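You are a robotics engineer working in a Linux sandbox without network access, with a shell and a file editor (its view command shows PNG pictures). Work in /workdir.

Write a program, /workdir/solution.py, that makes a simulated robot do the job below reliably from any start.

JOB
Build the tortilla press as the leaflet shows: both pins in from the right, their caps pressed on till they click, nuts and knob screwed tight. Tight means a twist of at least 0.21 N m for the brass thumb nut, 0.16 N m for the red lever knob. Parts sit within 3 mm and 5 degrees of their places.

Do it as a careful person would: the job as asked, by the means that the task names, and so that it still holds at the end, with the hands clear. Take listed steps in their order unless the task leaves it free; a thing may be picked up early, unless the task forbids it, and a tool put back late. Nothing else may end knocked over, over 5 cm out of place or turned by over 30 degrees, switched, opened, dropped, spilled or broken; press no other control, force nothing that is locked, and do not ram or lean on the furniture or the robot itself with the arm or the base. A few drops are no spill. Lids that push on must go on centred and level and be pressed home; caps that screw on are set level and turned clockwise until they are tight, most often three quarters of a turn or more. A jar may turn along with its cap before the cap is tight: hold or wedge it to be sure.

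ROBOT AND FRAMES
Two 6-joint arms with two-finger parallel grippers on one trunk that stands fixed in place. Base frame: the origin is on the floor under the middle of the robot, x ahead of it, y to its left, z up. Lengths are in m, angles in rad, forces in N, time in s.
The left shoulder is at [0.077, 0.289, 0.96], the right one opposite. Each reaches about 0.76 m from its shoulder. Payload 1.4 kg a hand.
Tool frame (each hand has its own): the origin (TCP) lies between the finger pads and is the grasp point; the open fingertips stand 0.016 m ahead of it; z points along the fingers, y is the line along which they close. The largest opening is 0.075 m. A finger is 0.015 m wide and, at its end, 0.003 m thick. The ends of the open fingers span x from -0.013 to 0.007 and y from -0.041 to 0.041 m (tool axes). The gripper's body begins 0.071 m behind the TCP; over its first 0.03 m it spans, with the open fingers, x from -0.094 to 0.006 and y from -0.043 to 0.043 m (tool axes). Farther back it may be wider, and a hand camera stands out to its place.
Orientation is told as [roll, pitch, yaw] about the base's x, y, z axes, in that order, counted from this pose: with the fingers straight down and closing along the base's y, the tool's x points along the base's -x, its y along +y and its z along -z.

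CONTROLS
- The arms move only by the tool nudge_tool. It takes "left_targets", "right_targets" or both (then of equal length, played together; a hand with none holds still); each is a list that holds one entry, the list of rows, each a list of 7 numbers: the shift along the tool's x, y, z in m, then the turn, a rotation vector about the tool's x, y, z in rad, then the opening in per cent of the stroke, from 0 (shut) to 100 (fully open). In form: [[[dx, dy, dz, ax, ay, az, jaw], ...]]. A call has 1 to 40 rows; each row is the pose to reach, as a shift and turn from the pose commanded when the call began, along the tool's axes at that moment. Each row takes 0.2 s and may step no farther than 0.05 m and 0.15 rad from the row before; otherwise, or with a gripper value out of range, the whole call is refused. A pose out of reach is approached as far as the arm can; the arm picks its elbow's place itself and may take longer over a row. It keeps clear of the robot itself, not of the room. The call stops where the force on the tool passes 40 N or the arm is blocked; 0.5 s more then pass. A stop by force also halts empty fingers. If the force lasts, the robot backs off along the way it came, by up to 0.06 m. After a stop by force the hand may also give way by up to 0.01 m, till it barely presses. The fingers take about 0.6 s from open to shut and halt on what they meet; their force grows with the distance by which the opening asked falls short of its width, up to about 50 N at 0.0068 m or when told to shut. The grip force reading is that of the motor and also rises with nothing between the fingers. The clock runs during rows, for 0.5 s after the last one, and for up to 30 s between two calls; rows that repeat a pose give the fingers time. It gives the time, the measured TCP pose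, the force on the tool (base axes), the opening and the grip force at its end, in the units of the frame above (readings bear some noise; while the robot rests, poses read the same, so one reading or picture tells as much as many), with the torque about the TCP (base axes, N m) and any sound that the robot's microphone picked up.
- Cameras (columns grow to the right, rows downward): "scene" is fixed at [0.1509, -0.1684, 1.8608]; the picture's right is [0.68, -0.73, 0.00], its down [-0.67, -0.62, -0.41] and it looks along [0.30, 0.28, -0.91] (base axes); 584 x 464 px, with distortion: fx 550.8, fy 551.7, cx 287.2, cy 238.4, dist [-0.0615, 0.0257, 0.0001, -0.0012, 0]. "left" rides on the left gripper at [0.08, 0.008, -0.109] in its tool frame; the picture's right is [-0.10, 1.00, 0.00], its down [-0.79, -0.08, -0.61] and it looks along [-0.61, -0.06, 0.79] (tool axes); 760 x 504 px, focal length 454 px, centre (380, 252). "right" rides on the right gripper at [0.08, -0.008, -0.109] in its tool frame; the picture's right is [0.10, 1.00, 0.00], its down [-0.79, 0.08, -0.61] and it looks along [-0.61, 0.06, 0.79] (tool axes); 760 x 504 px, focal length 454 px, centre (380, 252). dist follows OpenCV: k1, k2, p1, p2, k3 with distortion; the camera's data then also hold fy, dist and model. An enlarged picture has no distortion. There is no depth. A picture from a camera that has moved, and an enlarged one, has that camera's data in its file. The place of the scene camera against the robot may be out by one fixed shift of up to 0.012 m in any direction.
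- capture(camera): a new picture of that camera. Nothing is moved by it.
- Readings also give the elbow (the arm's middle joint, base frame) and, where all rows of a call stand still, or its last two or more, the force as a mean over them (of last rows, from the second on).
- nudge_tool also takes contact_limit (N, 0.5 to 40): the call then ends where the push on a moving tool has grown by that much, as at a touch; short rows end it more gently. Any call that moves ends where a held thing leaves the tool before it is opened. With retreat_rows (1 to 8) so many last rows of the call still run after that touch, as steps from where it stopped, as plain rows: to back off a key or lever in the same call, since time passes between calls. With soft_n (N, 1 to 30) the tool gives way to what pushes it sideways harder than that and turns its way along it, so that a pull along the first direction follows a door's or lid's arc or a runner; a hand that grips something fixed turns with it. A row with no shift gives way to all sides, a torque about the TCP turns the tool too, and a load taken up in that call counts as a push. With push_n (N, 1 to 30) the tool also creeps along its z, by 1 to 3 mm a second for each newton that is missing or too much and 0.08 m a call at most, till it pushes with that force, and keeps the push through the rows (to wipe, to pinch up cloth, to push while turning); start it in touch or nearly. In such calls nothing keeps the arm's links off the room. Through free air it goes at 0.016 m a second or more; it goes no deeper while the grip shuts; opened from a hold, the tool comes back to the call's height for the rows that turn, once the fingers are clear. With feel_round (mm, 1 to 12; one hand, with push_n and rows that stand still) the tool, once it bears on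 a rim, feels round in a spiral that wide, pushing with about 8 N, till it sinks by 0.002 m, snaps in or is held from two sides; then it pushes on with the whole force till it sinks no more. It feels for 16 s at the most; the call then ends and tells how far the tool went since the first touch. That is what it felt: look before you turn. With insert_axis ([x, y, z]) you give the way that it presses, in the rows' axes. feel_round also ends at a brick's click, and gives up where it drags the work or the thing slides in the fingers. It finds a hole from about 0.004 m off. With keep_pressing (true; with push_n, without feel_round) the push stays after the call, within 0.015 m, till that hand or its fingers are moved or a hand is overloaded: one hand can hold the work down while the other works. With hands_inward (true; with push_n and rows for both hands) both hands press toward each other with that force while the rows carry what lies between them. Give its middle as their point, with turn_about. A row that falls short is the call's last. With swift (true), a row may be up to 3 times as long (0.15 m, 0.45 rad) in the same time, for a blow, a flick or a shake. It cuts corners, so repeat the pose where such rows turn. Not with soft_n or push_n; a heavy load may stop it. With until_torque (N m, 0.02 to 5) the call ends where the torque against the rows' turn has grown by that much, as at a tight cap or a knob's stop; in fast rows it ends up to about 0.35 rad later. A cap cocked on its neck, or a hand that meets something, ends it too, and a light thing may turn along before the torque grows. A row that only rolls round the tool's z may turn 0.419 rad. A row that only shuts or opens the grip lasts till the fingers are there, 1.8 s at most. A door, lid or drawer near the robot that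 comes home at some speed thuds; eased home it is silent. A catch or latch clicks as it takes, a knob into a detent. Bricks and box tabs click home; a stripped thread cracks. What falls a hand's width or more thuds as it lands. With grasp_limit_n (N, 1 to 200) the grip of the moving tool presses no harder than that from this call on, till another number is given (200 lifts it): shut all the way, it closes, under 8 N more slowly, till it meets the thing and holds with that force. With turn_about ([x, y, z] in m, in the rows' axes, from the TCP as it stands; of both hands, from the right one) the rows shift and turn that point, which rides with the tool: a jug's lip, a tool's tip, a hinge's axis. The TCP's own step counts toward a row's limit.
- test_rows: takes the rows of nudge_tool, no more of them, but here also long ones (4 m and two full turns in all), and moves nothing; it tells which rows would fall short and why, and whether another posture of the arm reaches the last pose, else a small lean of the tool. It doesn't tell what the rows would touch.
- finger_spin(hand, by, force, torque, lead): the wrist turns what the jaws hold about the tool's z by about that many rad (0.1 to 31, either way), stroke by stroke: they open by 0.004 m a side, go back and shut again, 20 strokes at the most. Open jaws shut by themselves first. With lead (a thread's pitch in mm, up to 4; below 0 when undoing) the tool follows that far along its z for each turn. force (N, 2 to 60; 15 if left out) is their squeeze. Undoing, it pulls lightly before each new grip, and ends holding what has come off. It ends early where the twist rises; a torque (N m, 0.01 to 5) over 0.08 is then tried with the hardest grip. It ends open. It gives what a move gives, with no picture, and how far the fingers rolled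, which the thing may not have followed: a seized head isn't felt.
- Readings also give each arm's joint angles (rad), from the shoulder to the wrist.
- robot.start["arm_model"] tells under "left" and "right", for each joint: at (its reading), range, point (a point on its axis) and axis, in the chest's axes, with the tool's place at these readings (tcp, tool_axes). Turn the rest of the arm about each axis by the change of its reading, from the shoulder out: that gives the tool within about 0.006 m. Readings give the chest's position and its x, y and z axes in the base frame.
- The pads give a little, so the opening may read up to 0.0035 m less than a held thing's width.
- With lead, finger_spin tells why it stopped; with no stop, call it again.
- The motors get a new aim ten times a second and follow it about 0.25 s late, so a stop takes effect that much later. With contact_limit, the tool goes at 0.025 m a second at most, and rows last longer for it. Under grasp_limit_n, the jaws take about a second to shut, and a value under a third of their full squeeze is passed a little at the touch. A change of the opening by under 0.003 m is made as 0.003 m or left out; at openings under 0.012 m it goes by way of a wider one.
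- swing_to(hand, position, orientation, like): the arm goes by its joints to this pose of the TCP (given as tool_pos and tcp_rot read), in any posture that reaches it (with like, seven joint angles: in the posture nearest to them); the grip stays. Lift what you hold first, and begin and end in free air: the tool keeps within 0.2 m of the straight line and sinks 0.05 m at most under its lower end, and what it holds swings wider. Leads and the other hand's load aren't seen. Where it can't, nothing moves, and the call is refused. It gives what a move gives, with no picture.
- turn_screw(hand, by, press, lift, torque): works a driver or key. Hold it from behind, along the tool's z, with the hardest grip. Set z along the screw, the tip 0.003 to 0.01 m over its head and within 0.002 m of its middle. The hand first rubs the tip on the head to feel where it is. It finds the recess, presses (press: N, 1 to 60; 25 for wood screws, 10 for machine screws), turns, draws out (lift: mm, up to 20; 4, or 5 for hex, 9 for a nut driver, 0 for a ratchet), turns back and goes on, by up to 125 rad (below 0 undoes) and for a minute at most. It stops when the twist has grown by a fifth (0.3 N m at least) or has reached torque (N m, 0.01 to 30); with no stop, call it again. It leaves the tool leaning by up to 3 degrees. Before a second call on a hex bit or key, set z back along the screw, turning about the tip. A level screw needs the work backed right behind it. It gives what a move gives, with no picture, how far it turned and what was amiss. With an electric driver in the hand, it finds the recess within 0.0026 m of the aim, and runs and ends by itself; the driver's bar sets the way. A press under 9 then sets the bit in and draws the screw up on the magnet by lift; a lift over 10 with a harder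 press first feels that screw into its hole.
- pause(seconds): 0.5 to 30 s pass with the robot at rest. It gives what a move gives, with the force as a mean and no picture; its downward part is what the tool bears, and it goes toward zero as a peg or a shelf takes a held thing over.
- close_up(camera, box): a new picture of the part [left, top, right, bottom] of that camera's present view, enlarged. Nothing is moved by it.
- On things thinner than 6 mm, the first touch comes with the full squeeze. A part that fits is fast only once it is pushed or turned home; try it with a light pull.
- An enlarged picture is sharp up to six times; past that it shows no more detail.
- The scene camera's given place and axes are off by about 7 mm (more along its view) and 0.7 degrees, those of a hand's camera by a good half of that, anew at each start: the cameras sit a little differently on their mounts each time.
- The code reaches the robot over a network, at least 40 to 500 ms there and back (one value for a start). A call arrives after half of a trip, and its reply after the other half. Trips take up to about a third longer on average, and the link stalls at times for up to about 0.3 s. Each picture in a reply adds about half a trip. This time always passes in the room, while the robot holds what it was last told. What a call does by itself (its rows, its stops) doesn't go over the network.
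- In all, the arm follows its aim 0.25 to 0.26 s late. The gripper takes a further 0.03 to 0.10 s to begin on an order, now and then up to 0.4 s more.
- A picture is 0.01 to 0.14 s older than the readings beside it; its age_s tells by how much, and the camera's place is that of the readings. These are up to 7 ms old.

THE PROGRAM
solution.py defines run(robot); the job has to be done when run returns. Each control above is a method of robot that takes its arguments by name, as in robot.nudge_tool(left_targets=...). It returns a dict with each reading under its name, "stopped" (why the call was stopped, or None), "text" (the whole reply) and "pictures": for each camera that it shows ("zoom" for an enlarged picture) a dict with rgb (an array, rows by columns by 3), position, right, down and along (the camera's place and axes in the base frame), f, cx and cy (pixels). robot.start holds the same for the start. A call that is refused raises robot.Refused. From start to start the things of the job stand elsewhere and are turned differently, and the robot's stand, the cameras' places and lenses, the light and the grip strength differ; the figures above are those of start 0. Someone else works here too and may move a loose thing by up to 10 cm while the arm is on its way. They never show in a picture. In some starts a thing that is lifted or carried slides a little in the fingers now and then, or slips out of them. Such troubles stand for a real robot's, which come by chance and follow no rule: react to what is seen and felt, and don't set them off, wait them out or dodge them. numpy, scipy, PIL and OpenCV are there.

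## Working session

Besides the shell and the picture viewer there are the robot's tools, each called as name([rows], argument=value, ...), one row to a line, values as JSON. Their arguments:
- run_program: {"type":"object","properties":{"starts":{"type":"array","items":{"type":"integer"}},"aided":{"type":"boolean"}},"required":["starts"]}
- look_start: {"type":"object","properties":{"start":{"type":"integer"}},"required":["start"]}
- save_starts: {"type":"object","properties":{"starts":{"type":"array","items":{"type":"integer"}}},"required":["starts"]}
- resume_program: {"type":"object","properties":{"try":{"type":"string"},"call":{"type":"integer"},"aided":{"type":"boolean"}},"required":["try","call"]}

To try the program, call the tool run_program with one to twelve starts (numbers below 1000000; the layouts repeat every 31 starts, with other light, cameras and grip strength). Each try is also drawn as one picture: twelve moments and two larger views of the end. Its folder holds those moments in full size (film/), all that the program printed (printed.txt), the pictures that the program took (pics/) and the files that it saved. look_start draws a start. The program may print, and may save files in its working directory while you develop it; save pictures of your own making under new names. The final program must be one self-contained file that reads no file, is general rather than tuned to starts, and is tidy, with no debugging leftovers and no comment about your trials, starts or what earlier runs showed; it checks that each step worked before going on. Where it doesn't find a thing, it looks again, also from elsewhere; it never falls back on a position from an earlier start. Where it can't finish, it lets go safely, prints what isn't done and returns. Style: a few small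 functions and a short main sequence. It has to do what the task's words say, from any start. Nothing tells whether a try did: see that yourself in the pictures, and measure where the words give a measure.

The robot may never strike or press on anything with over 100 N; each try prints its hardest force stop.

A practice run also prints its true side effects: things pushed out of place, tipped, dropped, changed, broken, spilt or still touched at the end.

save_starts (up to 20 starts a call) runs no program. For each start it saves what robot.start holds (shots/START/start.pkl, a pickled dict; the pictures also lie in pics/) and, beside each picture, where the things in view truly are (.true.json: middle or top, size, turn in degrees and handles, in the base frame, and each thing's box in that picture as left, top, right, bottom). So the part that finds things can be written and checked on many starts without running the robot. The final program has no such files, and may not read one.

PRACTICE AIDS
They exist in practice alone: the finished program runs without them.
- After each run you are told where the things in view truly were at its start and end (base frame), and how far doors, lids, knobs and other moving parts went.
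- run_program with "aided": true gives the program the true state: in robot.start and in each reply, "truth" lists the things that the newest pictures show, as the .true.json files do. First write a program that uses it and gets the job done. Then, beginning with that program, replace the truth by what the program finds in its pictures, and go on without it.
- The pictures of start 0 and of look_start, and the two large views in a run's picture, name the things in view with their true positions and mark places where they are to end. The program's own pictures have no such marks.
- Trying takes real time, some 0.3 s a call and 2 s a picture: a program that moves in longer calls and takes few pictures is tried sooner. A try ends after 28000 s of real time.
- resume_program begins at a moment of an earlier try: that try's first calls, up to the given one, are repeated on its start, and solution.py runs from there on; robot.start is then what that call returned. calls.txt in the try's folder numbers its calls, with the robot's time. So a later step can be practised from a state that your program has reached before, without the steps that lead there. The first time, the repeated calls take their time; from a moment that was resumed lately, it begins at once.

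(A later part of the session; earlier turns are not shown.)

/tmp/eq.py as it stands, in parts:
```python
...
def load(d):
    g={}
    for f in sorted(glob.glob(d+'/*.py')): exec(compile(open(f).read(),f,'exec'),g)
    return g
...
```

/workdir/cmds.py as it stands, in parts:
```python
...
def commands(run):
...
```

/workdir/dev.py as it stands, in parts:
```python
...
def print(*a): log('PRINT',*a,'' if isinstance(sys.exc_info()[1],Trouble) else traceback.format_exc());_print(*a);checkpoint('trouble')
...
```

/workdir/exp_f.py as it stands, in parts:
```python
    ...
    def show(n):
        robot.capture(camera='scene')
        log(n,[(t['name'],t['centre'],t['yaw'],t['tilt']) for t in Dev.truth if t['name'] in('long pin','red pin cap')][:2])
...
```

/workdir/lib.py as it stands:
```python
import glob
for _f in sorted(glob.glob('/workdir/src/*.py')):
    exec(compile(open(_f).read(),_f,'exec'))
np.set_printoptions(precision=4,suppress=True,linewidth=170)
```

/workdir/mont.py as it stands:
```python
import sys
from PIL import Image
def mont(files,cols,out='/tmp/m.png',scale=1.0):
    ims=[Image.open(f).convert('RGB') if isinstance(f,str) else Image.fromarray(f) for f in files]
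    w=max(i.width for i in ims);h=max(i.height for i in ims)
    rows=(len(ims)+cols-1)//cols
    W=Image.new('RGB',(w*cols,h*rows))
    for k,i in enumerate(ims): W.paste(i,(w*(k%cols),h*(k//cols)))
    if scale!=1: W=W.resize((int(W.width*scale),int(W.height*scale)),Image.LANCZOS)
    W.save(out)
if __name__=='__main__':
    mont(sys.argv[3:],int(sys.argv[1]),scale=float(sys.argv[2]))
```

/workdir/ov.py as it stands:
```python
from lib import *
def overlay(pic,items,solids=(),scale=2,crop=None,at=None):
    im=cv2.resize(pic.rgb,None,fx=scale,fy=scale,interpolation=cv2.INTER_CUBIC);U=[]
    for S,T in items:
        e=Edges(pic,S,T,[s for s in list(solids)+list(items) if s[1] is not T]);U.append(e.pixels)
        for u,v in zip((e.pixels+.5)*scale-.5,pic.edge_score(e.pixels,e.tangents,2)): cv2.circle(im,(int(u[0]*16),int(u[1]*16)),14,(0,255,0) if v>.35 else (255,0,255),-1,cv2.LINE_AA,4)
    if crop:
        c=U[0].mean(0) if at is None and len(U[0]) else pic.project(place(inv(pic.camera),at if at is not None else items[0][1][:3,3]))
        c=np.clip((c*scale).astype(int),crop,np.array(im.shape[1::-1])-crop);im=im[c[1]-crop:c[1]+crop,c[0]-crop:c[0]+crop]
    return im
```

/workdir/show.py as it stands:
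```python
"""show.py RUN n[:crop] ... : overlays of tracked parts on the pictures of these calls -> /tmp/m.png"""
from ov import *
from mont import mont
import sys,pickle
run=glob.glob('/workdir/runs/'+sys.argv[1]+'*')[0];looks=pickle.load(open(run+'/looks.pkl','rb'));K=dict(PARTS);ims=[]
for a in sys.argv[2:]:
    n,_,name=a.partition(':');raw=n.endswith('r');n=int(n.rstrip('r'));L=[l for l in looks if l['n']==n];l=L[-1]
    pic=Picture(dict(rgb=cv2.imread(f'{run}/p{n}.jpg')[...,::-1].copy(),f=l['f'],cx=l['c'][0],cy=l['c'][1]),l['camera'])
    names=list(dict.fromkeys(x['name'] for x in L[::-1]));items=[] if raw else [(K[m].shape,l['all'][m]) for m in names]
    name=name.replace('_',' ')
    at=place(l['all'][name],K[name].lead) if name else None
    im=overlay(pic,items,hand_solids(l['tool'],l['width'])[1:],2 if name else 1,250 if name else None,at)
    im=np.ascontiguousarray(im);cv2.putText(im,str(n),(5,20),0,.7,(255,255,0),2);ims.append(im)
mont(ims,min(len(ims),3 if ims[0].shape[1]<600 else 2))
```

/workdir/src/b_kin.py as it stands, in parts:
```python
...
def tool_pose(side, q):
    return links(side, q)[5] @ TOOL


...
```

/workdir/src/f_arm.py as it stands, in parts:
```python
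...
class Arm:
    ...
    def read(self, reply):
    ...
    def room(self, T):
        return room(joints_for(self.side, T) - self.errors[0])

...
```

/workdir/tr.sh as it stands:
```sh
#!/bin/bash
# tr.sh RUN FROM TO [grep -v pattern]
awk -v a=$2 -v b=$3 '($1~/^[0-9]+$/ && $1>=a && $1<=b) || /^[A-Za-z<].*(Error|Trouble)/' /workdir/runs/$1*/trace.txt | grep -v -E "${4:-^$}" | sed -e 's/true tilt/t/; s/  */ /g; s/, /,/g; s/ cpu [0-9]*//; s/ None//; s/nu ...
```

```bash
cd /workdir; W=170 ./tr.sh 033_start16 168 291 'see . (base|plate|block|fork)|park|settled|NOT . (base|plate)| \. [lr] [0-9][0-9] ' | head -150
```

```text
 168 368.0 . r 2 w17.7 g55.9 F[-0.1,0.6,0.1] T[0.03,0.03,0.04] 
 169 368.9 . r 2 w17.7 g55.7 F[1.6,0.1,0.2] T[0.09,0.03,0.03] 
 170 369.9 . r 2 w17.7 g56.3 F[-0.7,-0.2,0.1] T[0.01,0.02,0.04] 
 171 370.9 . r 2 w17.7 g55.9 F[-0.7,-0.6,-0.3] T[-0.04,0.02,-0.01] 
 172 371.9 . r 2 w17.7 g56.5 F[-0.8,-0.8,-0.1] T[-0.04,0.01,0.02] 
 173 372.8 . r 2 w17.7 g55.6 F[-1.6,-0.8,-1.0] T[-0.03,0.01,0.05] 
 174 373.8 . r 2 w17.7 g55.7 F[-1.2,-0.2,-0.6] T[0.03,0.04,-0.02] 
 175 374.8 . r 2 w17.7 g55.9 F[-0.6,-0.6,-0.3] T[-0.02,0.04,0.01] 
 176 375.7 . r 2 w17.7 g55.9 F[1.6,-0.7,-0.9] T[0.0,-0.01,-0.01] 
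 177 376.7 . r 2 w17.7 g56.2 F[0.7,-2.1,-0.4] T[-0.03,0.02,0.01] 
 178 377.7 . r 2 w17.7 g55.7 F[-1.3,0.0,-0.4] T[-0.03,-0.01,0.0] 
 179 378.6 . r 2 w17.7 g56.2 F[-1.7,-0.3,-1.4] T[-0.1,-0.01,-0.02] 
 180 379.6 . r 2 w17.7 g56.3 F[1.0,-0.4,-0.4] T[0.01,0.03,0.0] 
 181 380.6 . r 2 w17.7 g55.8 F[-0.4,-0.8,-1.8] T[-0.07,-0.01,0.02] 
 182 381.8 . r 2 w17.7 g55.7 F[1.3,-2.2,-0.4] T[0.08,0.0,0.09] 
 183 382.8 . r 2 w17.7 g55.6 F[-0.5,-0.2,-0.7] T[-0.1,-0.02,-0.04] 
 184 383.7 . r 2 w17.7 g56.3 F[-0.5,-0.5,-1.3] T[-0.08,0.0,-0.01] 
 185 384.7 . r 2 w17.7 g55.9 F[1.5,-1.1,-1.0] T[0.01,-0.01,0.02] 
 186 385.6 . r 2 w17.7 g55.8 F[-0.2,-0.9,-1.2] T[-0.05,0.01,-0.02] 
 187 386.6 . r 2 w17.7 g55.8 F[-1.0,-1.9,-1.1] T[-0.02,-0.01,0.01] 
 188 387.6 . r 2 w17.7 g55.5 F[0.9,0.4,-0.5] T[-0.12,0.01,-0.06] 
 189 388.6 . r 2 w17.7 g55.6 F[-0.7,-1.4,-0.5] T[-0.02,-0.03,-0.06] 
 190 389.5 . r 2 w17.7 g56.0 F[-1.1,-0.6,-1.0] T[-0.14,0.0,-0.02] 
 191 390.5 . r 2 w17.7 g56.0 F[1.5,-2.2,-1.4] T[-0.03,0.01,-0.06] 
 192 391.5 . r 2 w17.7 g56.4 F[-1.6,-1.7,-1.2] T[-0.04,0.0,-0.04] 
 193 392.4 . r 2 w17.7 g55.6 F[1.8,-0.9,-1.1] T[-0.01,-0.01,-0.03] 
 194 393.4 . r 2 w17.7 g55.7 F[1.4,-1.4,-0.4] T[-0.09,0.02,-0.04] 
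 195 394.4 . r 2 w17.7 g55.5 F[-1.8,-1.1,-0.4] T[-0.03,-0.01,0.05] 
 196 395.4 . r 2 w17.7 g56.5 F[-0.3,0.1,-1.8] T[-0.13,-0.03,-0.06] 
 197 396.3 . r 2 w17.7 g56.3 F[1.9,-0.2,-0.6] T[-0.05,0.02,-0.01] 
 198 397.3 . r 2 w17.7 g55.5 F[-1.9,0.2,0.1] T[-0.1,-0.03,0.0] 
 199 398.3 . r 2 w17.7 g56.4 F[0.9,0.0,-2.0] T[-0.09,-0.04,-0.02] 
 199 398.3 < drive True offset [ 0.9 -0.5 0.2] turn [-0.1 -0.5 -0.1]
 199 398.3 > let_go right base
 200 399.2 . r 2 w17.7 g55.8 F[2.4,1.4,-2.9] T[0.06,0.0,-0.03] 
 201 400.6 . r 4 w34.8 g0.1 F[1.6,-0.05,-0.7] T[-0.02,-0.01,0.0] 
 202 402.2 . r 5 w34.8 g0.0 F[1.1,0.6,-0.6] T[0.04,-0.01,-0.03] 
 202 402.2 < fit_pin offset [2.0 0.1 1.8] turn [-0.0 -1.0 -0.1]
 202 402.2 > verify seat of long pin
 202 402.2 > inspect long pin
 203 408.9 . r 30 w34.8 g0.1 F[1.06,-0.39,0.55] T[0.01,-0.02,0.0] 
 204 417.0 . l 33 w56.5 g0.1 F[-2.04,0.66,0.05] T[0.0,-0.03,0.03] 
 205 417.0 see l long pin n68 sh0.72 m0.59 [ 0.4 -1.2 2.2] [0.1 0.3 0.0] 
 206 425.6 . l 32 w56.5 g0.0 F[0.27,-0.16,-0.19] T[-0.01,0.02,-0.03] 
 207 425.6 see l long pin n54 sh0.75 m0.53 [ 6.6 -1.1 1.3] [ 0.3 3.4 -0.0] 
 207 425.6 < inspect True
 207 425.6 < verify TROUBLE the long pin is not home
 207 425.6 PRINT long pin: the long pin is not home 
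 207 425.6 == checkpoint trouble
 207 425.6 > free_hands seat of long pin
 207 425.6 < free_hands offset [-1.8 -0.2 5.0] turn [ 0.4 1.7 -0.0]
 207 425.6 > locate base
 207 425.6 > inspect base
 208 431.7 . l 20 w56.5 g0.1 F[0.1,-0.03,-0.34] T[-0.02,0.04,0.03] 
 210 438.3 . l 24 w56.5 g0.0 F[-0.82,1.47,-0.05] T[0.0,0.02,-0.02] 
 211 438.3 < inspect True
 211 438.3 > locate long pin
 211 438.3 > inspect long pin
 212 445.8 . l 28 w56.5 g0.1 F[-0.68,-0.17,-0.12] T[-0.04,-0.04,0.03] 
 213 445.8 see l long pin n84 sh0.78 m0.53 [-1.4 -0.2 -0.2] [ 0.2 -0.7 0.0] 
 214 451.5 . l 19 w56.5 g0.1 F[1.09,-0.49,-0.09] T[0.0,0.02,-0.02] 
 215 451.5 see l long pin n79 sh0.78 m0.56 [-0.8 0.9 -0.0] [-0.3 -0.4 0.0] 
 215 451.5 < inspect True
 215 451.5 > fit_pin seat of long pin
 215 451.5 > regrasp seat of long pin [right]
 215 451.5 > make_room long pin []
 215 451.5 < make_room [[[station(right)],]]
 215 451.5 > take_hold right long pin
 216 459.4 . l 30 w56.5 g0.0 F[0.76,0.55,0.66] T[0.02,0.01,0.03] 
 217 466.3 . r 31 w34.8 g0.0 F[-1.66,0.01,0.33] T[0.01,0.01,0.01] 
 218 466.3 see r long pin n45 sh0.74 m0.67 [ 0.6 0.8 -10.6] [ 0.1 -0.1 0.0] 
 219 468.1 . r 3 w34.8 g0.0 F[-1.4,-1.2,1.7] T[0.02,-0.01,0.02] 
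 220 469.0 . r 2 w34.8 g0.0 F[-1.8,-0.7,0.3] T[-0.01,0.02,0.01] 
 221 469.0 see r long pin n47 sh0.71 m0.72 [-0.1 -0.1 -1.1] [-0.1 0.1 0.0] 
 222 470.5 . r 2 w34.8 g0.0 F[-1.9,-0.3,0.5] T[0.01,0.01,-0.02] 
 223 471.9 . r 4 w17.7 g56.6 F[-2.17,-0.7,0.26] T[-0.07,-0.03,0.15] 
 223 471.9 < regrasp right offset [ 0.3 1.2 -3.3] turn [ 0.5 0.8 -0.0]
 224 471.9 see r long pin n20 sh0.75 m0.71 [-1.0 -0.2 -0.4] [ 0.1 0.4 -0.0] 
 224 471.9 > drive right seat of long pin
 224 471.9 < drive True offset [ 0.4 1.8 -3.7] turn [0.7 0.7 0.2]
 224 471.9 > let_go right base
 225 473.4 . r 2 w17.7 g56.0 F[-2.0,-0.8,2.7] T[-0.12,0.02,0.08] 
 226 474.9 . r 4 w34.8 g0.1 F[-1.46,-0.47,0.55] T[-0.01,0.03,0.01] 
 227 476.5 . r 5 w34.8 g0.1 F[2.2,0.3,-0.5] T[0.0,-0.02,-0.05] 
 227 476.5 < fit_pin offset [ 0.8 1.6 -3.5] turn [0.7 0.7 0.2]
 227 476.5 > verify seat of long pin
 227 476.5 > inspect long pin
 228 483.4 . r 31 w34.8 g0.1 F[0.68,-0.33,0.14] T[-0.02,-0.04,0.0] 
 229 491.2 . l 31 w56.5 g0.2 F[0.43,-0.07,0.23] T[0.03,-0.02,0.01] 
 230 491.2 see l long pin n74 sh0.78 m0.57 [ 4.7 -1.6 10.9] [-1.0 2.2 -0.0] 
 231 502.8 . l 40 w56.5 g0.0 F[-0.2,-0.2,0.3] T[-0.01,0.02,-0.03] 
 232 505.8 . l 12 w56.5 g0.1 F[-0.89,2.12,0.22] T[-0.02,0.03,0.0] 
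 233 505.8 see l long pin n70 sh0.77 m0.49 [-1.3 0.6 -1.2] [-0.2 -1.0 -0.0] 
 233 505.8 < inspect True
 233 505.8 < verify TROUBLE the long pin is not home
 233 505.8 PRINT long pin: the long pin is not home 
 233 505.8 == checkpoint trouble
 233 505.8 > free_hands seat of long pin
 233 505.8 < free_hands offset [-0.3 -3.5 4.8] turn [-0.7 0.7 0.0]
 233 505.8 > locate base
 233 505.8 > inspect base
 234 512.5 . l 23 w56.5 g0.0 F[0.81,-1.13,0.49] T[-0.02,-0.01,-0.01] 
 236 521.1 . l 33 w56.5 g0.0 F[-0.14,2.18,0.4] T[0.03,-0.01,0.01] 
 237 521.1 < inspect True
 237 521.1 > locate long pin
 237 521.1 > inspect long pin
 238 526.4 . l 17 w56.5 g0.0 F[-0.6,0.86,-0.41] T[0.01,-0.01,-0.03] 
 239 526.4 see l long pin n85 sh0.73 m0.51 [2.0 0.2 0.3] [ 0.3 0.4 -0.0] 
 240 533.8 . l 28 w56.5 g0.0 F[-2.48,-0.39,0.4] T[0.02,0.02,-0.01] 
 241 533.8 see l long pin n57 sh0.73 m0.71 [-0.1 1.0 -1.0] [ 0.8 -0.7 0.0] 
 241 533.8 < inspect True
 241 533.8 > fit_pin seat of long pin
 241 533.8 > regrasp seat of long pin [right]
 241 533.8 > make_room long pin []
 241 533.8 < make_room [[[station(right)],]]
 241 533.8 > take_hold right long pin
 242 542.2 . l 31 w56.5 g0.1 F[0.45,0.24,0.57] T[0.03,0.01,0.0] 
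 243 549.1 . r 31 w34.8 g0.1 F[0.09,0.29,0.07] T[0.0,0.02,-0.01] 
 244 549.1 see r long pin n67 sh0.74 m0.62 [-2.7 0.6 -0.7] [-0.2 -0.8 0.0] 
 245 550.9 . r 3 w34.8 g0.0 F[-2.2,-1.1,1.2] T[-0.02,0.0,0.0] 
 246 551.9 . r 2 w34.8 g0.0 F[0.4,0.1,-0.3] T[0.0,-0.03,0.01] 
 247 551.9 see r long pin n67 sh0.68 m0.58 [ 0.0 0.3 -0.2] [-0.1 0.0 0.0] 
 248 553.4 . r 2 w34.8 g0.1 F[-2.2,-1.6,0.1] T[0.01,-0.03,0.01] 
 249 554.4 . r 2 w34.8 g0.0 F[1.1,0.9,0.4] T[-0.01,0.05,0.04] 
 250 555.3 . r 2 w34.8 g0.1 F[-0.3,0.4,-0.4] T[-0.03,0.01,-0.02] 
 251 556.3 . r 2 w34.8 g0.1 F[0.3,-0.4,-0.3] T[0.01,0.0,0.0] 
 252 557.7 . r 4 w17.7 g55.8 F[0.86,0.29,0.26] T[-0.07,-0.02,0.0] 
 252 557.7 < regrasp right offset [ 0.9 -1.0 4.5] turn [-0.1 -0.4 -0.0]
 253 557.7 see r long pin n32 sh0.62 m0.59 [-0.7 0.3 0.1] [ 0.2 2.9 -0.0] 
 253 557.7 > drive right seat of long pin
 253 557.7 < drive True offset [-8.2 -0.1 -4.0] turn [0.1 2.9 0.6]
 253 557.7 > let_go right base
 254 559.2 . r 2 w17.7 g56.3 F[-0.4,-0.5,-1.2] T[-0.06,-0.01,0.1] 
 255 560.6 . r 4 w34.8 g0.0 F[-0.28,0.01,-0.15] T[-0.01,-0.01,0.0] 
 256 562.1 . r 5 w34.8 g0.0 F[1.6,0.7,-1.0] T[0.04,0.02,-0.03] 
 256 562.1 < fit_pin offset [-8.3 0.1 -4.3] turn [0.1 2.8 0.5]
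 256 562.1 > verify seat of long pin
 256 562.1 > inspect long pin
 257 569.1 . r 31 w34.8 g0.2 F[0.33,-0.3,-0.62] T[-0.01,-0.03,0.02] 
 258 576.7 . l 30 w56.5 g0.0 F[0.01,0.24,0.12] T[0.01,0.0,-0.04] 
 259 576.7 see l long pin n79 sh0.77 m0.60 [-4.1 -1.0 8.8] [ 0.3 -4.6 0.0] 
 260 586.0 . l 36 w56.5 g0.0 F[-1.23,0.07,0.22] T[0.01,0.0,0.03] 
 261 586.0 see l long pin n60 sh0.69 m0.63 [ 2.2 -0.2 -0.8] [ 0.2 -0.8 -0.0] 
 261 586.0 < inspect True
 261 586.0 < verify TROUBLE the long pin is not home
 261 586.0 PRINT long pin: the long pin is not home 
 261 586.0 == checkpoint trouble
 261 586.0 > free_hands seat of long pin
 261 586.0 < free_hands offset [1.3 0.3 4.5] turn [ 0.5 -0.6 0.0]
 261 586.0 > locate base
```

```bash
cd /workdir; cat > show2.py <<'EOF'
"""show2.py RUN n:part ... : like show.py but centred on the part's origin"""
import sys
s=open('/workdir/show.py').read().replace("K[name].lead)","np.zeros(3))")
exec(s)
EOF
python show2.py 033_start16 205:long_pin 207:long_pin 218:long_pin 221:long_pin 230:long_pin 244:long_pin; for r in 21 24 26; do grep -B14 -A3 "long pin is not home" runs/033_start$r/trace.txt | grep -E "see . long|offset" | head -5 | sed 's/  */ /g' | cut -c1-130; done
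```

```text
 201 412.9 < fit_pin None offset [ 3.0 -0.2 2.4] turn [-0.2 -0.4 -0.6] cpu 22
 204 429.6 see l long pin n70 sh0.70 m0.51 [-0.7 -0.6 2.4] [ 0.6 -0.3 -0.0] 
 206 439.3 see l long pin n35 sh0.79 m0.67 [-1.2 1.0 0.6] [-0.4 -0.6 0.0] 
 206 439.3 < free_hands None offset [3.1 1.0 4.3] turn [ 0.5 -0.4 0.0] cpu 0
 218 481.8 see l long pin n70 sh0.67 m0.51 [ 0.3 -0.5 2.7] [ 0.9 0.6 -0.0] 
 222 500.0 see l long pin n68 sh0.66 m0.54 [-3.0 1.7 0.5] [-0.3 -1.4 0.0] 
 222 500.0 < free_hands None offset [1.8 0.6 3.1] turn [ 0.5 -0.3 0.0] cpu 0
 216 456.6 < fit_pin None offset [ 1.4 -0.0 1.6] turn [-0.1 -0.1 0.8] cpu 24
 219 472.0 see l long pin n82 sh0.72 m0.37 [ 2.7 -0.8 1.3] [-0.4 0.9 -0.0] 
 221 478.0 see l long pin n66 sh0.70 m0.43 [ 2.3 -0.4 2.3] [-0.1 0.2 0.0] 
 221 478.0 < free_hands None offset [ 1.1 -2.0 3.4] turn [-0.6 -0.0 -0.0] cpu 0
```

View /tmp/m.png

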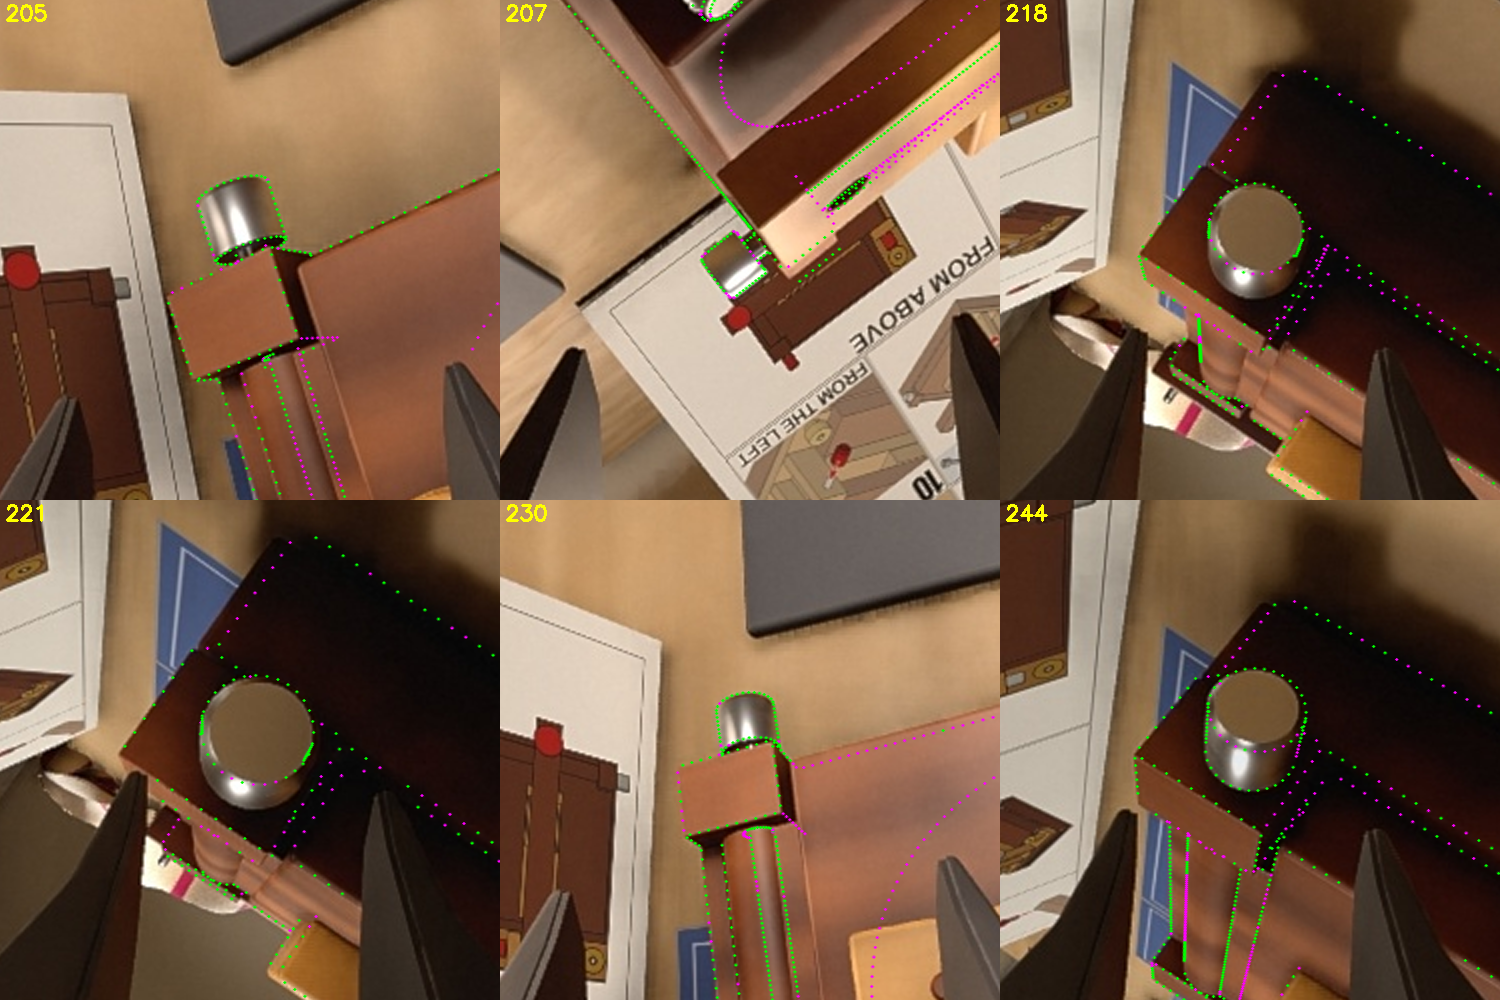

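```bash
cd /workdir; W=150 ./tr.sh 033_start16 820 856 'see . (base|plate|block|fork|long|first)|park|NOT . (base|plate|block|long|first)|> stroke'; W=150 ./tr.sh 033_start16 930 938 'see . (base|plate|block|fork|long|first)|park|NOT . (base|plate|block|long|first)|> stroke';  W=150 ./tr.sh 033_start16 990 998 'see . (base|plate|block|fork|long|first)|park|NOT . (base|plate|block|long|first)|> stroke'
```

```text
 820 1999.7 . r 2 w43.0 g0.1 F[0.0,-0.3,0.0] T[0.0,-0.01,0.02] 
 821 2000.7 . r 2 w43.0 g0.1 F[1.3,0.7,0.2] T[-0.01,-0.02,0.02] 
 821 2000.7 settled 1.2
 822 2000.7 see r second nut n103 sh0.78 m0.66 [0.1 0.4 0.1] [-0.1 0.1 -0.0] 
 823 2001.9 . r 2 w43.0 g0.0 F[0.1,0.0,0.3] T[-0.01,0.0,0.04] 
 824 2002.8 . r 2 w43.0 g0.1 F[-1.7,0.1,0.4] T[-0.03,-0.02,-0.02] 
 824 2002.8 settled 0.5
 825 2004.2 . r 4 w26.5 g55.7 F[-1.15,-0.5,0.33] T[0.17,-0.22,-0.06] 
 825 2004.2 < regrasp right offset [-0.1 0.1 7.0] turn [ 0.0 0.3 -0.0]
 825 2004.2 > tighten right seat of second nut 0 [0] 0.25
 826 2012.9 . r 40 w26.5 g56.2 F[0.1,-0.7,-0.4] T[0.0,-0.12,0.01] 
 827 2017.5 . r 20 w26.5 g56.1 F[3.01,0.14,0.13] T[-0.05,0.0,0.06] 
 827 2017.5 < stroke 0.04599 offset [0.0 0.0 6.6] turn [0.0 0.0 0.0]
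 828 2017.5 see r second nut n47 sh0.79 m0.63 [0.2 0.1 0.4] [0.0 0.0 0.0] 
 829 2026.4 . r 40 w35.5 g0.1 F[-1.6,0.0,0.7] T[0.02,-0.02,-0.02] 
 830 2027.6 . r 3 w35.5 g0.0 F[-2.5,-0.2,0.1] T[0.0,0.03,-0.03] 
 831 2028.9 . r 4 w26.7 g56.4 F[2.26,0.6,1.02] T[-0.02,0.06,0.03] 
 832 2037.6 . r 40 w26.7 g56.4 F[-4.7,-7.3,10.4] T[0.04,-0.17,0.04] 
 833 2043.5 . r 27 w26.7 g56.3 F[-2.16,-1.43,6.19] T[0.15,0.09,-0.01] 
 833 2043.5 < stroke 0.004325 offset [-0.0 0.0 6.6] turn [0.0 0.0 0.0]
 834 2043.5 see r second nut n47 sh0.79 m0.60 [ 0.1 0.0 -0.5] [-0.0 0.0 0.0] 
 835 2052.5 . r 40 w35.7 g0.1 F[-2.9,-0.6,0.1] T[0.02,0.0,-0.01] 
 836 2053.6 . r 3 w35.7 g0.1 F[-1.3,-0.6,0.5] T[0.05,0.0,-0.02] 
 837 2055.0 . r 4 w26.5 g55.8 F[3.34,1.03,1.94] T[-0.13,0.14,0.02] 
 838 2063.6 . r 40 w26.2 g55.9 F[-3.2,-4.7,9.1] T[0.0,0.02,0.04] 
 839 2069.6 . r 27 w26.0 g55.7 F[-3.53,-2.41,5.11] T[0.3,0.02,-0.02] 
 839 2069.6 < stroke 0.01663 offset [-0.0 0.0 5.7] turn [-0.0 -0.0 0.0]
 840 2069.6 see r second nut n45 sh0.78 m0.59 [ 0.1 -0.0 0.1] [-0.0 0.0 -0.0] 
 841 2078.5 . r 40 w36.0 g0.1 F[-1.7,0.4,0.4] T[-0.01,0.0,-0.05] 
 842 2079.7 . r 3 w36.0 g0.0 F[0.9,-0.6,-1.3] T[0.05,0.02,-0.02] 
 843 2081.1 . r 4 w25.0 g55.3 F[-2.41,-0.02,0.01] T[0.11,-0.09,-0.05] 
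 844 2089.9 . r 40 w25.0 g56.5 F[-4.2,-4.4,5.0] T[-0.03,-0.39,0.0] 
 845 2095.8 . r 27 w25.0 g56.2 F[-6.59,-2.1,6.62] T[0.0,-0.23,-0.01] 
 845 2095.8 < stroke 0.008875 offset [-0.0 0.0 5.3] turn [ 0.0 0.0 -0.0]
 846 2095.8 see r second nut n43 sh0.78 m0.60 [ 0.1 0.0 -0.0] [-0.0 0.0 0.0] 
 847 2104.8 . r 40 w35.0 g0.1 F[-2.0,0.5,0.0] T[0.03,0.0,0.01] 
 848 2105.9 . r 3 w35.0 g0.0 F[-1.6,-0.7,0.3] T[0.01,-0.01,-0.01] 
 849 2107.3 . r 4 w25.3 g55.4 F[-0.35,0.29,0.74] T[0.02,-0.01,-0.01] 
 850 2115.9 . r 40 w25.0 g55.8 F[-8.7,-9.8,15.4] T[-0.16,-0.17,0.06] 
 851 2121.9 . r 27 w25.0 g55.5 F[-10.85,-2.79,12.2] T[0.08,-0.07,-0.02] 
 851 2121.9 < stroke TROUBLE the fingers have lost the second nut
 851 2121.9 < tighten TROUBLE the fingers have lost the second nut
 851 2121.9 < screw_on TROUBLE the fingers have lost the second nut
 851 2121.9 PRINT second nut: the fingers have lost the second nut 
 851 2121.9 == checkpoint trouble
 851 2121.9 > free_hands seat of second nut
 851 2121.9 > let_go right base
 852 2122.8 . r 2 w25.0 g56.4 F[-5.7,-0.5,4.1] T[0.08,-0.11,0.02] 
 853 2124.2 . r 4 w43.0 g0.0 F[-0.02,0.22,0.3] T[-0.03,-0.01,-0.01] 
 854 2125.8 . r 5 w43.0 g0.1 F[1.4,0.8,-0.7] T[0.0,-0.03,0.04] 
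 854 2125.8 < free_hands offset [0.0 0.0 5.3] turn [-0.0 0.0 -0.0]
 854 2125.8 > locate base
 854 2125.8 > inspect base
 855 2134.7 . r 40 w43.0 g0.1 F[-0.5,-0.3,-0.7] T[0.01,0.03,-0.02] 
 856 2136.1 . r 4 w43.0 g0.0 F[-0.93,0.7,-1.02] T[-0.06,-0.01,0.0] 
 930 2409.1 see r second nut n46 sh0.77 m0.56 [-0.1 -0.2 0.1] [-0.0 0.0 -0.0] 
 931 2418.0 . r 40 w35.7 g0.0 F[1.5,0.8,-0.4] T[0.02,0.03,0.0] 
 932 2419.3 . r 4 w25.0 g56.2 F[1.52,0.62,1.71] T[0.04,-0.05,-0.03] 
 933 2423.5 . r 18 w25.0 g55.8 F[1.35,-1.9,3.0] T[0.16,-0.07,-0.01] 
 933 2423.5 < stroke -0.001371 offset [-0.0 0.0 1.3] turn [-0.0 -0.0 0.0]
 934 2427.3 . r 16 w25.0 g56.0 F[-0.84,-3.05,4.28] T[0.07,-0.12,0.02] 
 934 2427.3 < stroke 0.000374 offset [-0.0 0.0 1.3] turn [-0.0 -0.0 0.0]
 935 2430.8 . r 14 w25.0 g56.4 F[-1.68,-4.58,5.08] T[0.06,-0.17,0.04] 
 935 2430.8 < stroke 0.03597 offset [-0.0 0.0 1.2] turn [-0.0 -0.0 0.0]
 936 2433.8 . r 12 w25.0 g55.9 F[-3.79,-6.1,8.22] T[0.04,-0.36,0.03] 
 936 2433.8 < stroke 0.03277 offset [-0.0 0.0 1.2] turn [-0.0 -0.0 0.0]
 937 2436.7 . r 11 w25.0 g56.6 F[-3.77,-5.23,10.09] T[-0.16,0.09,0.02] 
 937 2436.7 < stroke 0.02582 offset [0.0 0.0 1.1] turn [-0.0 -0.0 0.0]
 938 2439.3 . r 10 w25.0 g55.9 F[-9.16,-7.15,11.99] T[0.09,-0.19,0.03] 
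 938 2439.3 < stroke TROUBLE the fingers have lost the second nut
 938 2439.3 < tighten TROUBLE the fingers have lost the second nut
 938 2439.3 < screw_on TROUBLE the fingers have lost the second nut
 938 2439.3 PRINT second nut: the fingers have lost the second nut 
 938 2439.3 == checkpoint trouble
 938 2439.3 > free_hands seat of second nut
 938 2439.3 > let_go right base
 990 2596.5 . r 11 w26.7 g56.5 F[-1.9,-1.16,3.25] T[-0.01,-0.03,0.05] 
 990 2596.5 < stroke 0.05768 offset [ 0.0 -0.0 0.2] turn [ 0.0 -0.0 0.0]
 991 2596.5 see r second nut n73 sh0.79 m0.55 [-0.1 -0.0 -0.0] [-0.0 0.0 -0.0] 
 992 2605.2 . r 39 w35.7 g0.1 F[-2.4,-1.0,0.3] T[0.0,0.0,-0.01] 
 993 2606.6 . r 4 w26.7 g55.5 F[2.7,1.12,1.7] T[-0.16,0.08,-0.01] 
 994 2610.4 . r 16 w26.7 g56.0 F[1.88,-1.32,5.96] T[-0.02,-0.01,0.03] 
 994 2610.4 < stroke 0.03336 offset [-0.0 -0.0 0.2] turn [-0.0 0.0 0.0]
 995 2614.0 . r 15 w26.7 g55.9 F[1.28,-3.23,6.07] T[0.07,-0.09,-0.03] 
 995 2614.0 < stroke -0.01604 offset [-0.0 0.0 0.1] turn [-0.0 0.0 0.0]
 996 2617.2 . r 13 w26.7 g55.8 F[-0.63,-5.44,9.66] T[0.05,-0.02,0.02] 
 996 2617.2 < stroke 0.01863 offset [-0.0 0.0 0.1] turn [-0.0 0.0 0.0]
 997 2620.5 . r 12 w26.7 g55.7 F[-1.28,-3.53,7.15] T[0.0,-0.12,0.05] 
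 997 2620.5 < stroke 0.04796 offset [-0.0 -0.0 0.0] turn [-0.0 0.0 0.0]
 998 2623.1 . r 10 w26.7 g56.0 F[-6.53,-7.38,13.21] T[-0.03,-0.21,0.0] 
 998 2623.1 < stroke TROUBLE the fingers have lost the second nut
 998 2623.1 < tighten TROUBLE the fingers have lost the second nut
 998 2623.1 < screw_on TROUBLE the fingers have lost the second nut
 998 2623.1 PRINT second nut: the fingers have lost the second nut 
 998 2623.1 == checkpoint trouble
 998 2623.1 > free_hands seat of second nut
 998 2623.1 > let_go right base
```

```bash
cd /workdir; cat cmds.py; cat cp.py; python - <<'EOF'
import pickle,numpy as np
np.set_printoptions(precision=3,suppress=True,linewidth=200)
c=pickle.load(open('/workdir/runs/033_start16/calls.pkl','rb'))
for n,name,k,r in c:
    if (825<=n<=851 or 932<=n<=938) and name=='nudge_tool': print(n,r['right_tool_pos'],r['right_tcp_rot'],r['right_joint angles'],r['right_contact_force'])
EOF
```

```text
from lib import *
import pickle,sys
def commands(run):
    calls=pickle.load(open(glob.glob(f'/workdir/runs/{run}*')[0]+'/calls.pkl','rb'));C={};out=[]
    for n,name,k,r in calls:
        if name=='swing_to': C[k['hand']]=pose(k['position'],Rotation.from_euler('xyz',k['orientation']).as_rotvec())@DOWN;side=k['hand']
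        elif name=='nudge_tool':
            side='left' if 'left_targets' in k else 'right';C[side]=nudged(C[side],np.array(k[side+'_targets'][0][-1][:6]))
        else: continue
        T=pose(r[side+'_tool_pos'],Rotation.from_euler('xyz',r[side+'_tcp_rot']).as_rotvec())@DOWN
        if r['stopped']: C[side]=T
        out.append((n,side,joints_for(side,C[side]),joints_for(side,T),r,k))
    return out
if __name__=='__main__':
    np.set_printoptions(precision=1,suppress=True,linewidth=170,floatmode='fixed',formatter={'float':lambda x:f'{x:6.1f}'})
    a,b=int(sys.argv[2]),int(sys.argv[3]);last={}
    for n,side,c,q,r,k in commands(sys.argv[1]):
        if side in last and a<=n<=b: print(n,side[0],'dcmd',(c-last[side][0])*1e3,'dq',(q-last[side][1])*1e3,'lag',(c-q)*1e3)
        last[side]=c,q
from lib import *
import pickle,sys
CONFIG={}
_src=open('/workdir/dev.py').read()
exec(_src[:_src.index('def short')])
def load_cp(run,n):
    return Loader(open(glob.glob(f'/workdir/runs/{run}*')[0]+f'/cp_{n}.pkl','rb')).load()[1]
np.set_printoptions(precision=3,suppress=True,linewidth=170,floatmode='maxprec')
825 [0.4326, -0.0286, 0.8179] [-0.087, -0.935, 2.082] [0.393, 0.855, 0.0, 1.396, 0.902, 0.632, -1.651] [-2.5, -1.1, 0.4]
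826 [0.4161, -0.0221, 0.8232] [0.056, -0.949, 0.471] [0.696, 0.431, 0.0, 2.302, -0.538, 1.698, 0.131] [0.1, -0.7, -0.4]
827 [0.4141, -0.015, 0.8187] [0.101, -0.914, -0.091] [0.84, 0.506, 0.0, 2.108, -0.211, 2.18, 0.641] [3.3, 0.6, 1.0]
829 [0.4351, -0.0304, 0.8152] [-0.105, -0.932, 2.219] [0.389, 0.962, 0.0, 1.21, 1.145, 0.646, -1.864] [-1.6, 0.0, 0.7]
830 [0.4345, -0.0298, 0.8168] [-0.098, -0.93, 2.218] [0.391, 0.965, 0.0, 1.197, 1.159, 0.648, -1.868] [-2.5, -0.2, 0.1]
831 [0.4351, -0.0296, 0.8167] [-0.105, -0.932, 2.225] [0.391, 0.965, 0.0, 1.196, 1.159, 0.648, -1.871] [2.2, 0.2, 0.1]
832 [0.4183, -0.0273, 0.8234] [-0.006, -0.958, 0.955] [0.557, 0.44, 0.0, 2.283, -0.501, 1.251, -0.237] [-4.7, -7.3, 10.4]
833 [0.4138, -0.0164, 0.8178] [0.096, -0.918, -0.097] [0.843, 0.51, 0.0, 2.108, -0.208, 2.192, 0.649] [-3.2, -1.2, 6.2]
835 [0.4353, -0.0308, 0.8153] [-0.099, -0.928, 2.213] [0.389, 0.962, 0.0, 1.208, 1.143, 0.649, -1.859] [-2.9, -0.6, 0.1]
836 [0.4348, -0.0308, 0.8147] [-0.103, -0.93, 2.229] [0.389, 0.972, 0.0, 1.194, 1.164, 0.649, -1.881] [-1.3, -0.6, 0.5]
837 [0.4361, -0.031, 0.8149] [-0.108, -0.93, 2.23] [0.387, 0.97, 0.0, 1.196, 1.159, 0.649, -1.88] [2.4, 0.8, 0.9]
838 [0.4183, -0.0287, 0.8221] [0.005, -0.965, 0.958] [0.548, 0.443, 0.0, 2.288, -0.513, 1.232, -0.243] [-3.2, -4.7, 9.1]
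839 [0.4137, -0.0168, 0.8165] [0.103, -0.909, -0.107] [0.84, 0.51, 0.0, 2.107, -0.202, 2.183, 0.654] [-3.9, -3.3, 5.0]
841 [0.4359, -0.0318, 0.8152] [-0.1, -0.93, 2.215] [0.386, 0.963, 0.0, 1.204, 1.15, 0.649, -1.866] [-1.7, 0.4, 0.4]
842 [0.4347, -0.0317, 0.8146] [-0.087, -0.93, 2.21] [0.387, 0.972, 0.0, 1.194, 1.164, 0.651, -1.871] [0.9, -0.6, -1.3]
843 [0.4365, -0.0318, 0.8138] [-0.103, -0.928, 2.225] [0.386, 0.974, 0.0, 1.19, 1.162, 0.651, -1.88] [-2.4, -0.3, -0.8]
844 [0.4177, -0.0288, 0.821] [-0.003, -0.962, 0.96] [0.552, 0.443, 0.0, 2.29, -0.513, 1.243, -0.243] [-4.2, -4.4, 5.0]
845 [0.4136, -0.0177, 0.8155] [0.089, -0.911, -0.084] [0.838, 0.511, 0.0, 2.112, -0.211, 2.182, 0.639] [-6.2, -2.4, 6.6]
847 [0.4356, -0.0331, 0.8134] [-0.096, -0.929, 2.205] [0.384, 0.96, 0.0, 1.218, 1.136, 0.649, -1.859] [-2.0, 0.5, 0.0]
848 [0.4351, -0.0332, 0.8137] [-0.098, -0.928, 2.219] [0.384, 0.969, 0.0, 1.201, 1.161, 0.653, -1.88] [-1.6, -0.7, 0.3]
849 [0.4375, -0.033, 0.8138] [-0.119, -0.932, 2.232] [0.38, 0.969, 0.0, 1.204, 1.148, 0.646, -1.881] [-1.1, 0.9, 0.4]
850 [0.4166, -0.0307, 0.8204] [0.0, -0.951, 0.956] [0.55, 0.442, 0.0, 2.29, -0.499, 1.243, -0.244] [-8.7, -9.8, 15.4]
851 [0.4119, -0.0183, 0.8147] [0.073, -0.904, -0.072] [0.841, 0.511, 0.0, 2.108, -0.197, 2.183, 0.641] [-10.8, -3.3, 11.7]
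932 [0.4356, -0.0304, 0.8096] [-0.1, -0.93, 2.213] [0.387, 0.976, 0.0, 1.208, 1.134, 0.649, -1.864] [2.8, 0.5, 1.1]
933 [0.4325, -0.0307, 0.8116] [-0.097, -0.944, 1.983] [0.387, 0.784, 0.0, 1.564, 0.66, 0.63, -1.477] [1.5, -2.3, 2.2]
934 [0.4283, -0.0312, 0.8135] [-0.077, -0.953, 1.733] [0.401, 0.642, 0.0, 1.85, 0.215, 0.689, -1.084] [-2.0, -3.9, 3.8]
935 [0.4242, -0.031, 0.815] [-0.052, -0.951, 1.471] [0.436, 0.548, 0.0, 2.058, -0.134, 0.834, -0.74] [-1.5, -3.8, 5.1]
936 [0.4206, -0.03, 0.8158] [-0.023, -0.956, 1.213] [0.485, 0.494, 0.0, 2.199, -0.379, 1.018, -0.468] [-3.7, -6.7, 7.9]
937 [0.4174, -0.0277, 0.8159] [0.012, -0.956, 0.925] [0.559, 0.461, 0.0, 2.292, -0.532, 1.262, -0.218] [-3.8, -4.3, 10.2]
938 [0.4156, -0.0252, 0.8158] [0.042, -0.951, 0.656] [0.637, 0.45, 0.0, 2.32, -0.579, 1.513, -0.01] [-9.4, -6.7, 11.6]
```

```bash
cd /workdir; cat > /tmp/a.py <<'EOF'
import sys;sys.path.insert(0,'/workdir')
from cmds import *
np.set_printoptions(precision=1,suppress=True,linewidth=170,floatmode='fixed',formatter={'float':lambda x:f'{x:6.1f}'})
run=sys.argv[1];a,b=int(sys.argv[2]),int(sys.argv[3])
for n,side,c,q,r,k in commands(run):
    if a<=n<=b: print(n,side[0],'cmd-meas mm',(tool_pose(side,c)-tool_pose(side,q))[:3,3]*1e3,'lag',(c-q)*1e3,'F',np.array(r[side+'_contact_force']),'room %.2f'%room(q))
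EOF
OMP_NUM_THREADS=1 python /tmp/a.py 033_start16 825 851;OMP_NUM_THREADS=1 python /tmp/a.py 033_start16 932 938; python show.py 033_start16 828 846 
```

```text
825 r cmd-meas mm [  -2.6    1.3    1.0] lag [   3.1   -6.3   10.5   -7.0    6.5  -12.6] F [  -2.5   -1.1    0.4] room 0.41
826 r cmd-meas mm [  -4.2   -1.2   -4.1] lag [   6.8    2.0    3.9   13.1  -11.9  -17.2] F [   0.1   -0.7   -0.4] room 0.75
827 r cmd-meas mm [  -4.0   -1.7   -4.2] lag [   2.1    3.2   -0.2   22.4    3.2  -13.0] F [   3.3    0.6    1.0] room 0.93
829 r cmd-meas mm [  -1.5    0.6    0.1] lag [   4.3   -2.8    2.2    1.7   -6.1    0.4] F [  -1.6    0.0    0.7] room 0.19
830 r cmd-meas mm [  -1.0    0.1   -1.3] lag [   1.8    1.4    2.1    0.9   -3.2    9.0] F [  -2.5   -0.2    0.1] room 0.19
831 r cmd-meas mm [  -1.1   -1.3   -0.6] lag [   0.2   -0.4    1.2    5.0   -6.1   -1.2] F [   2.2    0.2    0.1] room 0.19
832 r cmd-meas mm [  -1.0   -1.3   -2.6] lag [   1.7    3.4    6.9   -8.1  -11.0  -12.1] F [  -4.7   -7.3   10.4] room 0.77
833 r cmd-meas mm [  -3.1   -2.1   -5.0] lag [  -0.9    6.6   -3.4   23.0    7.9   -5.3] F [  -3.2   -1.2    6.2] room 0.92
835 r cmd-meas mm [  -1.0   -0.4   -1.4] lag [   1.4    2.0    0.7    3.5   -5.1    8.1] F [  -2.9   -0.6    0.1] room 0.20
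836 r cmd-meas mm [  -0.6   -0.3   -0.7] lag [   1.7   -1.7    3.5   -2.5   -5.7   -2.6] F [  -1.3   -0.6    0.5] room 0.18
837 r cmd-meas mm [  -1.9   -0.9   -0.9] lag [   1.1    1.5    0.2    8.7   -4.6    5.3] F [   2.4    0.8    0.9] room 0.18
838 r cmd-meas mm [  -0.6   -0.1   -2.2] lag [   9.8    2.0    0.6    2.5  -29.5  -14.9] F [  -3.2   -4.7    9.1] room 0.77
839 r cmd-meas mm [  -2.7   -1.9   -4.6] lag [   0.9    7.1    1.0    9.2    3.2    7.0] F [  -3.9   -3.3    5.0] room 0.92
841 r cmd-meas mm [  -1.4    0.0   -1.7] lag [   3.4   -1.5    7.1   -5.8   -7.2   -2.2] F [  -1.7    0.4    0.4] room 0.19
842 r cmd-meas mm [  -0.3    0.0   -1.0] lag [   1.7   -2.8    6.9   -7.4   -5.0    3.5] F [   0.9   -0.6   -1.3] room 0.19
843 r cmd-meas mm [  -2.4   -1.0    0.1] lag [   1.1   -0.4    0.1   10.9   -3.4   -3.1] F [  -2.4   -0.3   -0.8] room 0.18
844 r cmd-meas mm [   0.1   -0.2   -1.5] lag [   5.5    2.3   -2.6    4.7  -20.4  -14.9] F [  -4.2   -4.4    5.0] room 0.76
845 r cmd-meas mm [  -2.4   -1.2   -4.0] lag [   1.8    7.7   -5.8   20.4   -1.0  -11.4] F [  -6.2   -2.4    6.6] room 0.93
847 r cmd-meas mm [  -0.6    0.6   -0.4] lag [   3.7    4.8   -9.9   11.5   -7.3    8.0] F [  -2.0    0.5    0.0] room 0.20
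848 r cmd-meas mm [  -0.1    0.8   -0.6] lag [   3.2    3.9   -7.2    4.6   -4.9    0.1] F [  -1.6   -0.7    0.3] room 0.18
849 r cmd-meas mm [  -3.0   -1.3   -0.8] lag [   3.0    2.1   -3.7   17.1  -10.7    1.5] F [  -1.1    0.9    0.4] room 0.18
850 r cmd-meas mm [   1.6    1.2   -1.3] lag [   4.7    8.7   -2.7  -12.3  -15.3  -14.4] F [  -8.7   -9.8   15.4] room 0.76
851 r cmd-meas mm [  -0.3   -1.1   -3.6] lag [  -2.6    8.2    0.2   -0.8    2.9   -6.8] F [ -10.8   -3.3   11.7] room 0.92
932 r cmd-meas mm [  -1.2   -1.2   -0.8] lag [  -0.1    4.4   -6.0   13.7   -4.8    6.8] F [   2.8    0.5    1.1] room 0.20
933 r cmd-meas mm [   1.3   -1.8   -2.0] lag [   0.2   -1.1    3.4   -8.5  -17.2  -12.3] F [   1.5   -2.3    2.2] room 0.58
934 r cmd-meas mm [   0.0   -0.9   -2.4] lag [   5.0   -1.3    4.2   -5.5  -24.2  -16.0] F [  -2.0   -3.9    3.8] room 0.66
935 r cmd-meas mm [  -0.3   -1.1   -2.7] lag [   2.4    1.8    5.9   -8.3  -16.3  -15.3] F [  -1.5   -3.8    5.1] room 0.80
936 r cmd-meas mm [  -0.5   -1.3   -3.0] lag [   5.9    1.9    7.1   -8.5  -27.9  -21.8] F [  -3.7   -6.7    7.9] room 0.85
937 r cmd-meas mm [  -0.2   -1.8   -3.3] lag [   2.5    4.8   -1.0    6.9  -16.9   -5.0] F [  -3.8   -4.3   10.2] room 0.76
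938 r cmd-meas mm [  -0.5   -1.9   -3.6] lag [   3.8    6.6   -2.6    9.2  -19.5   -7.2] F [  -9.4   -6.7   11.6] room 0.73
```

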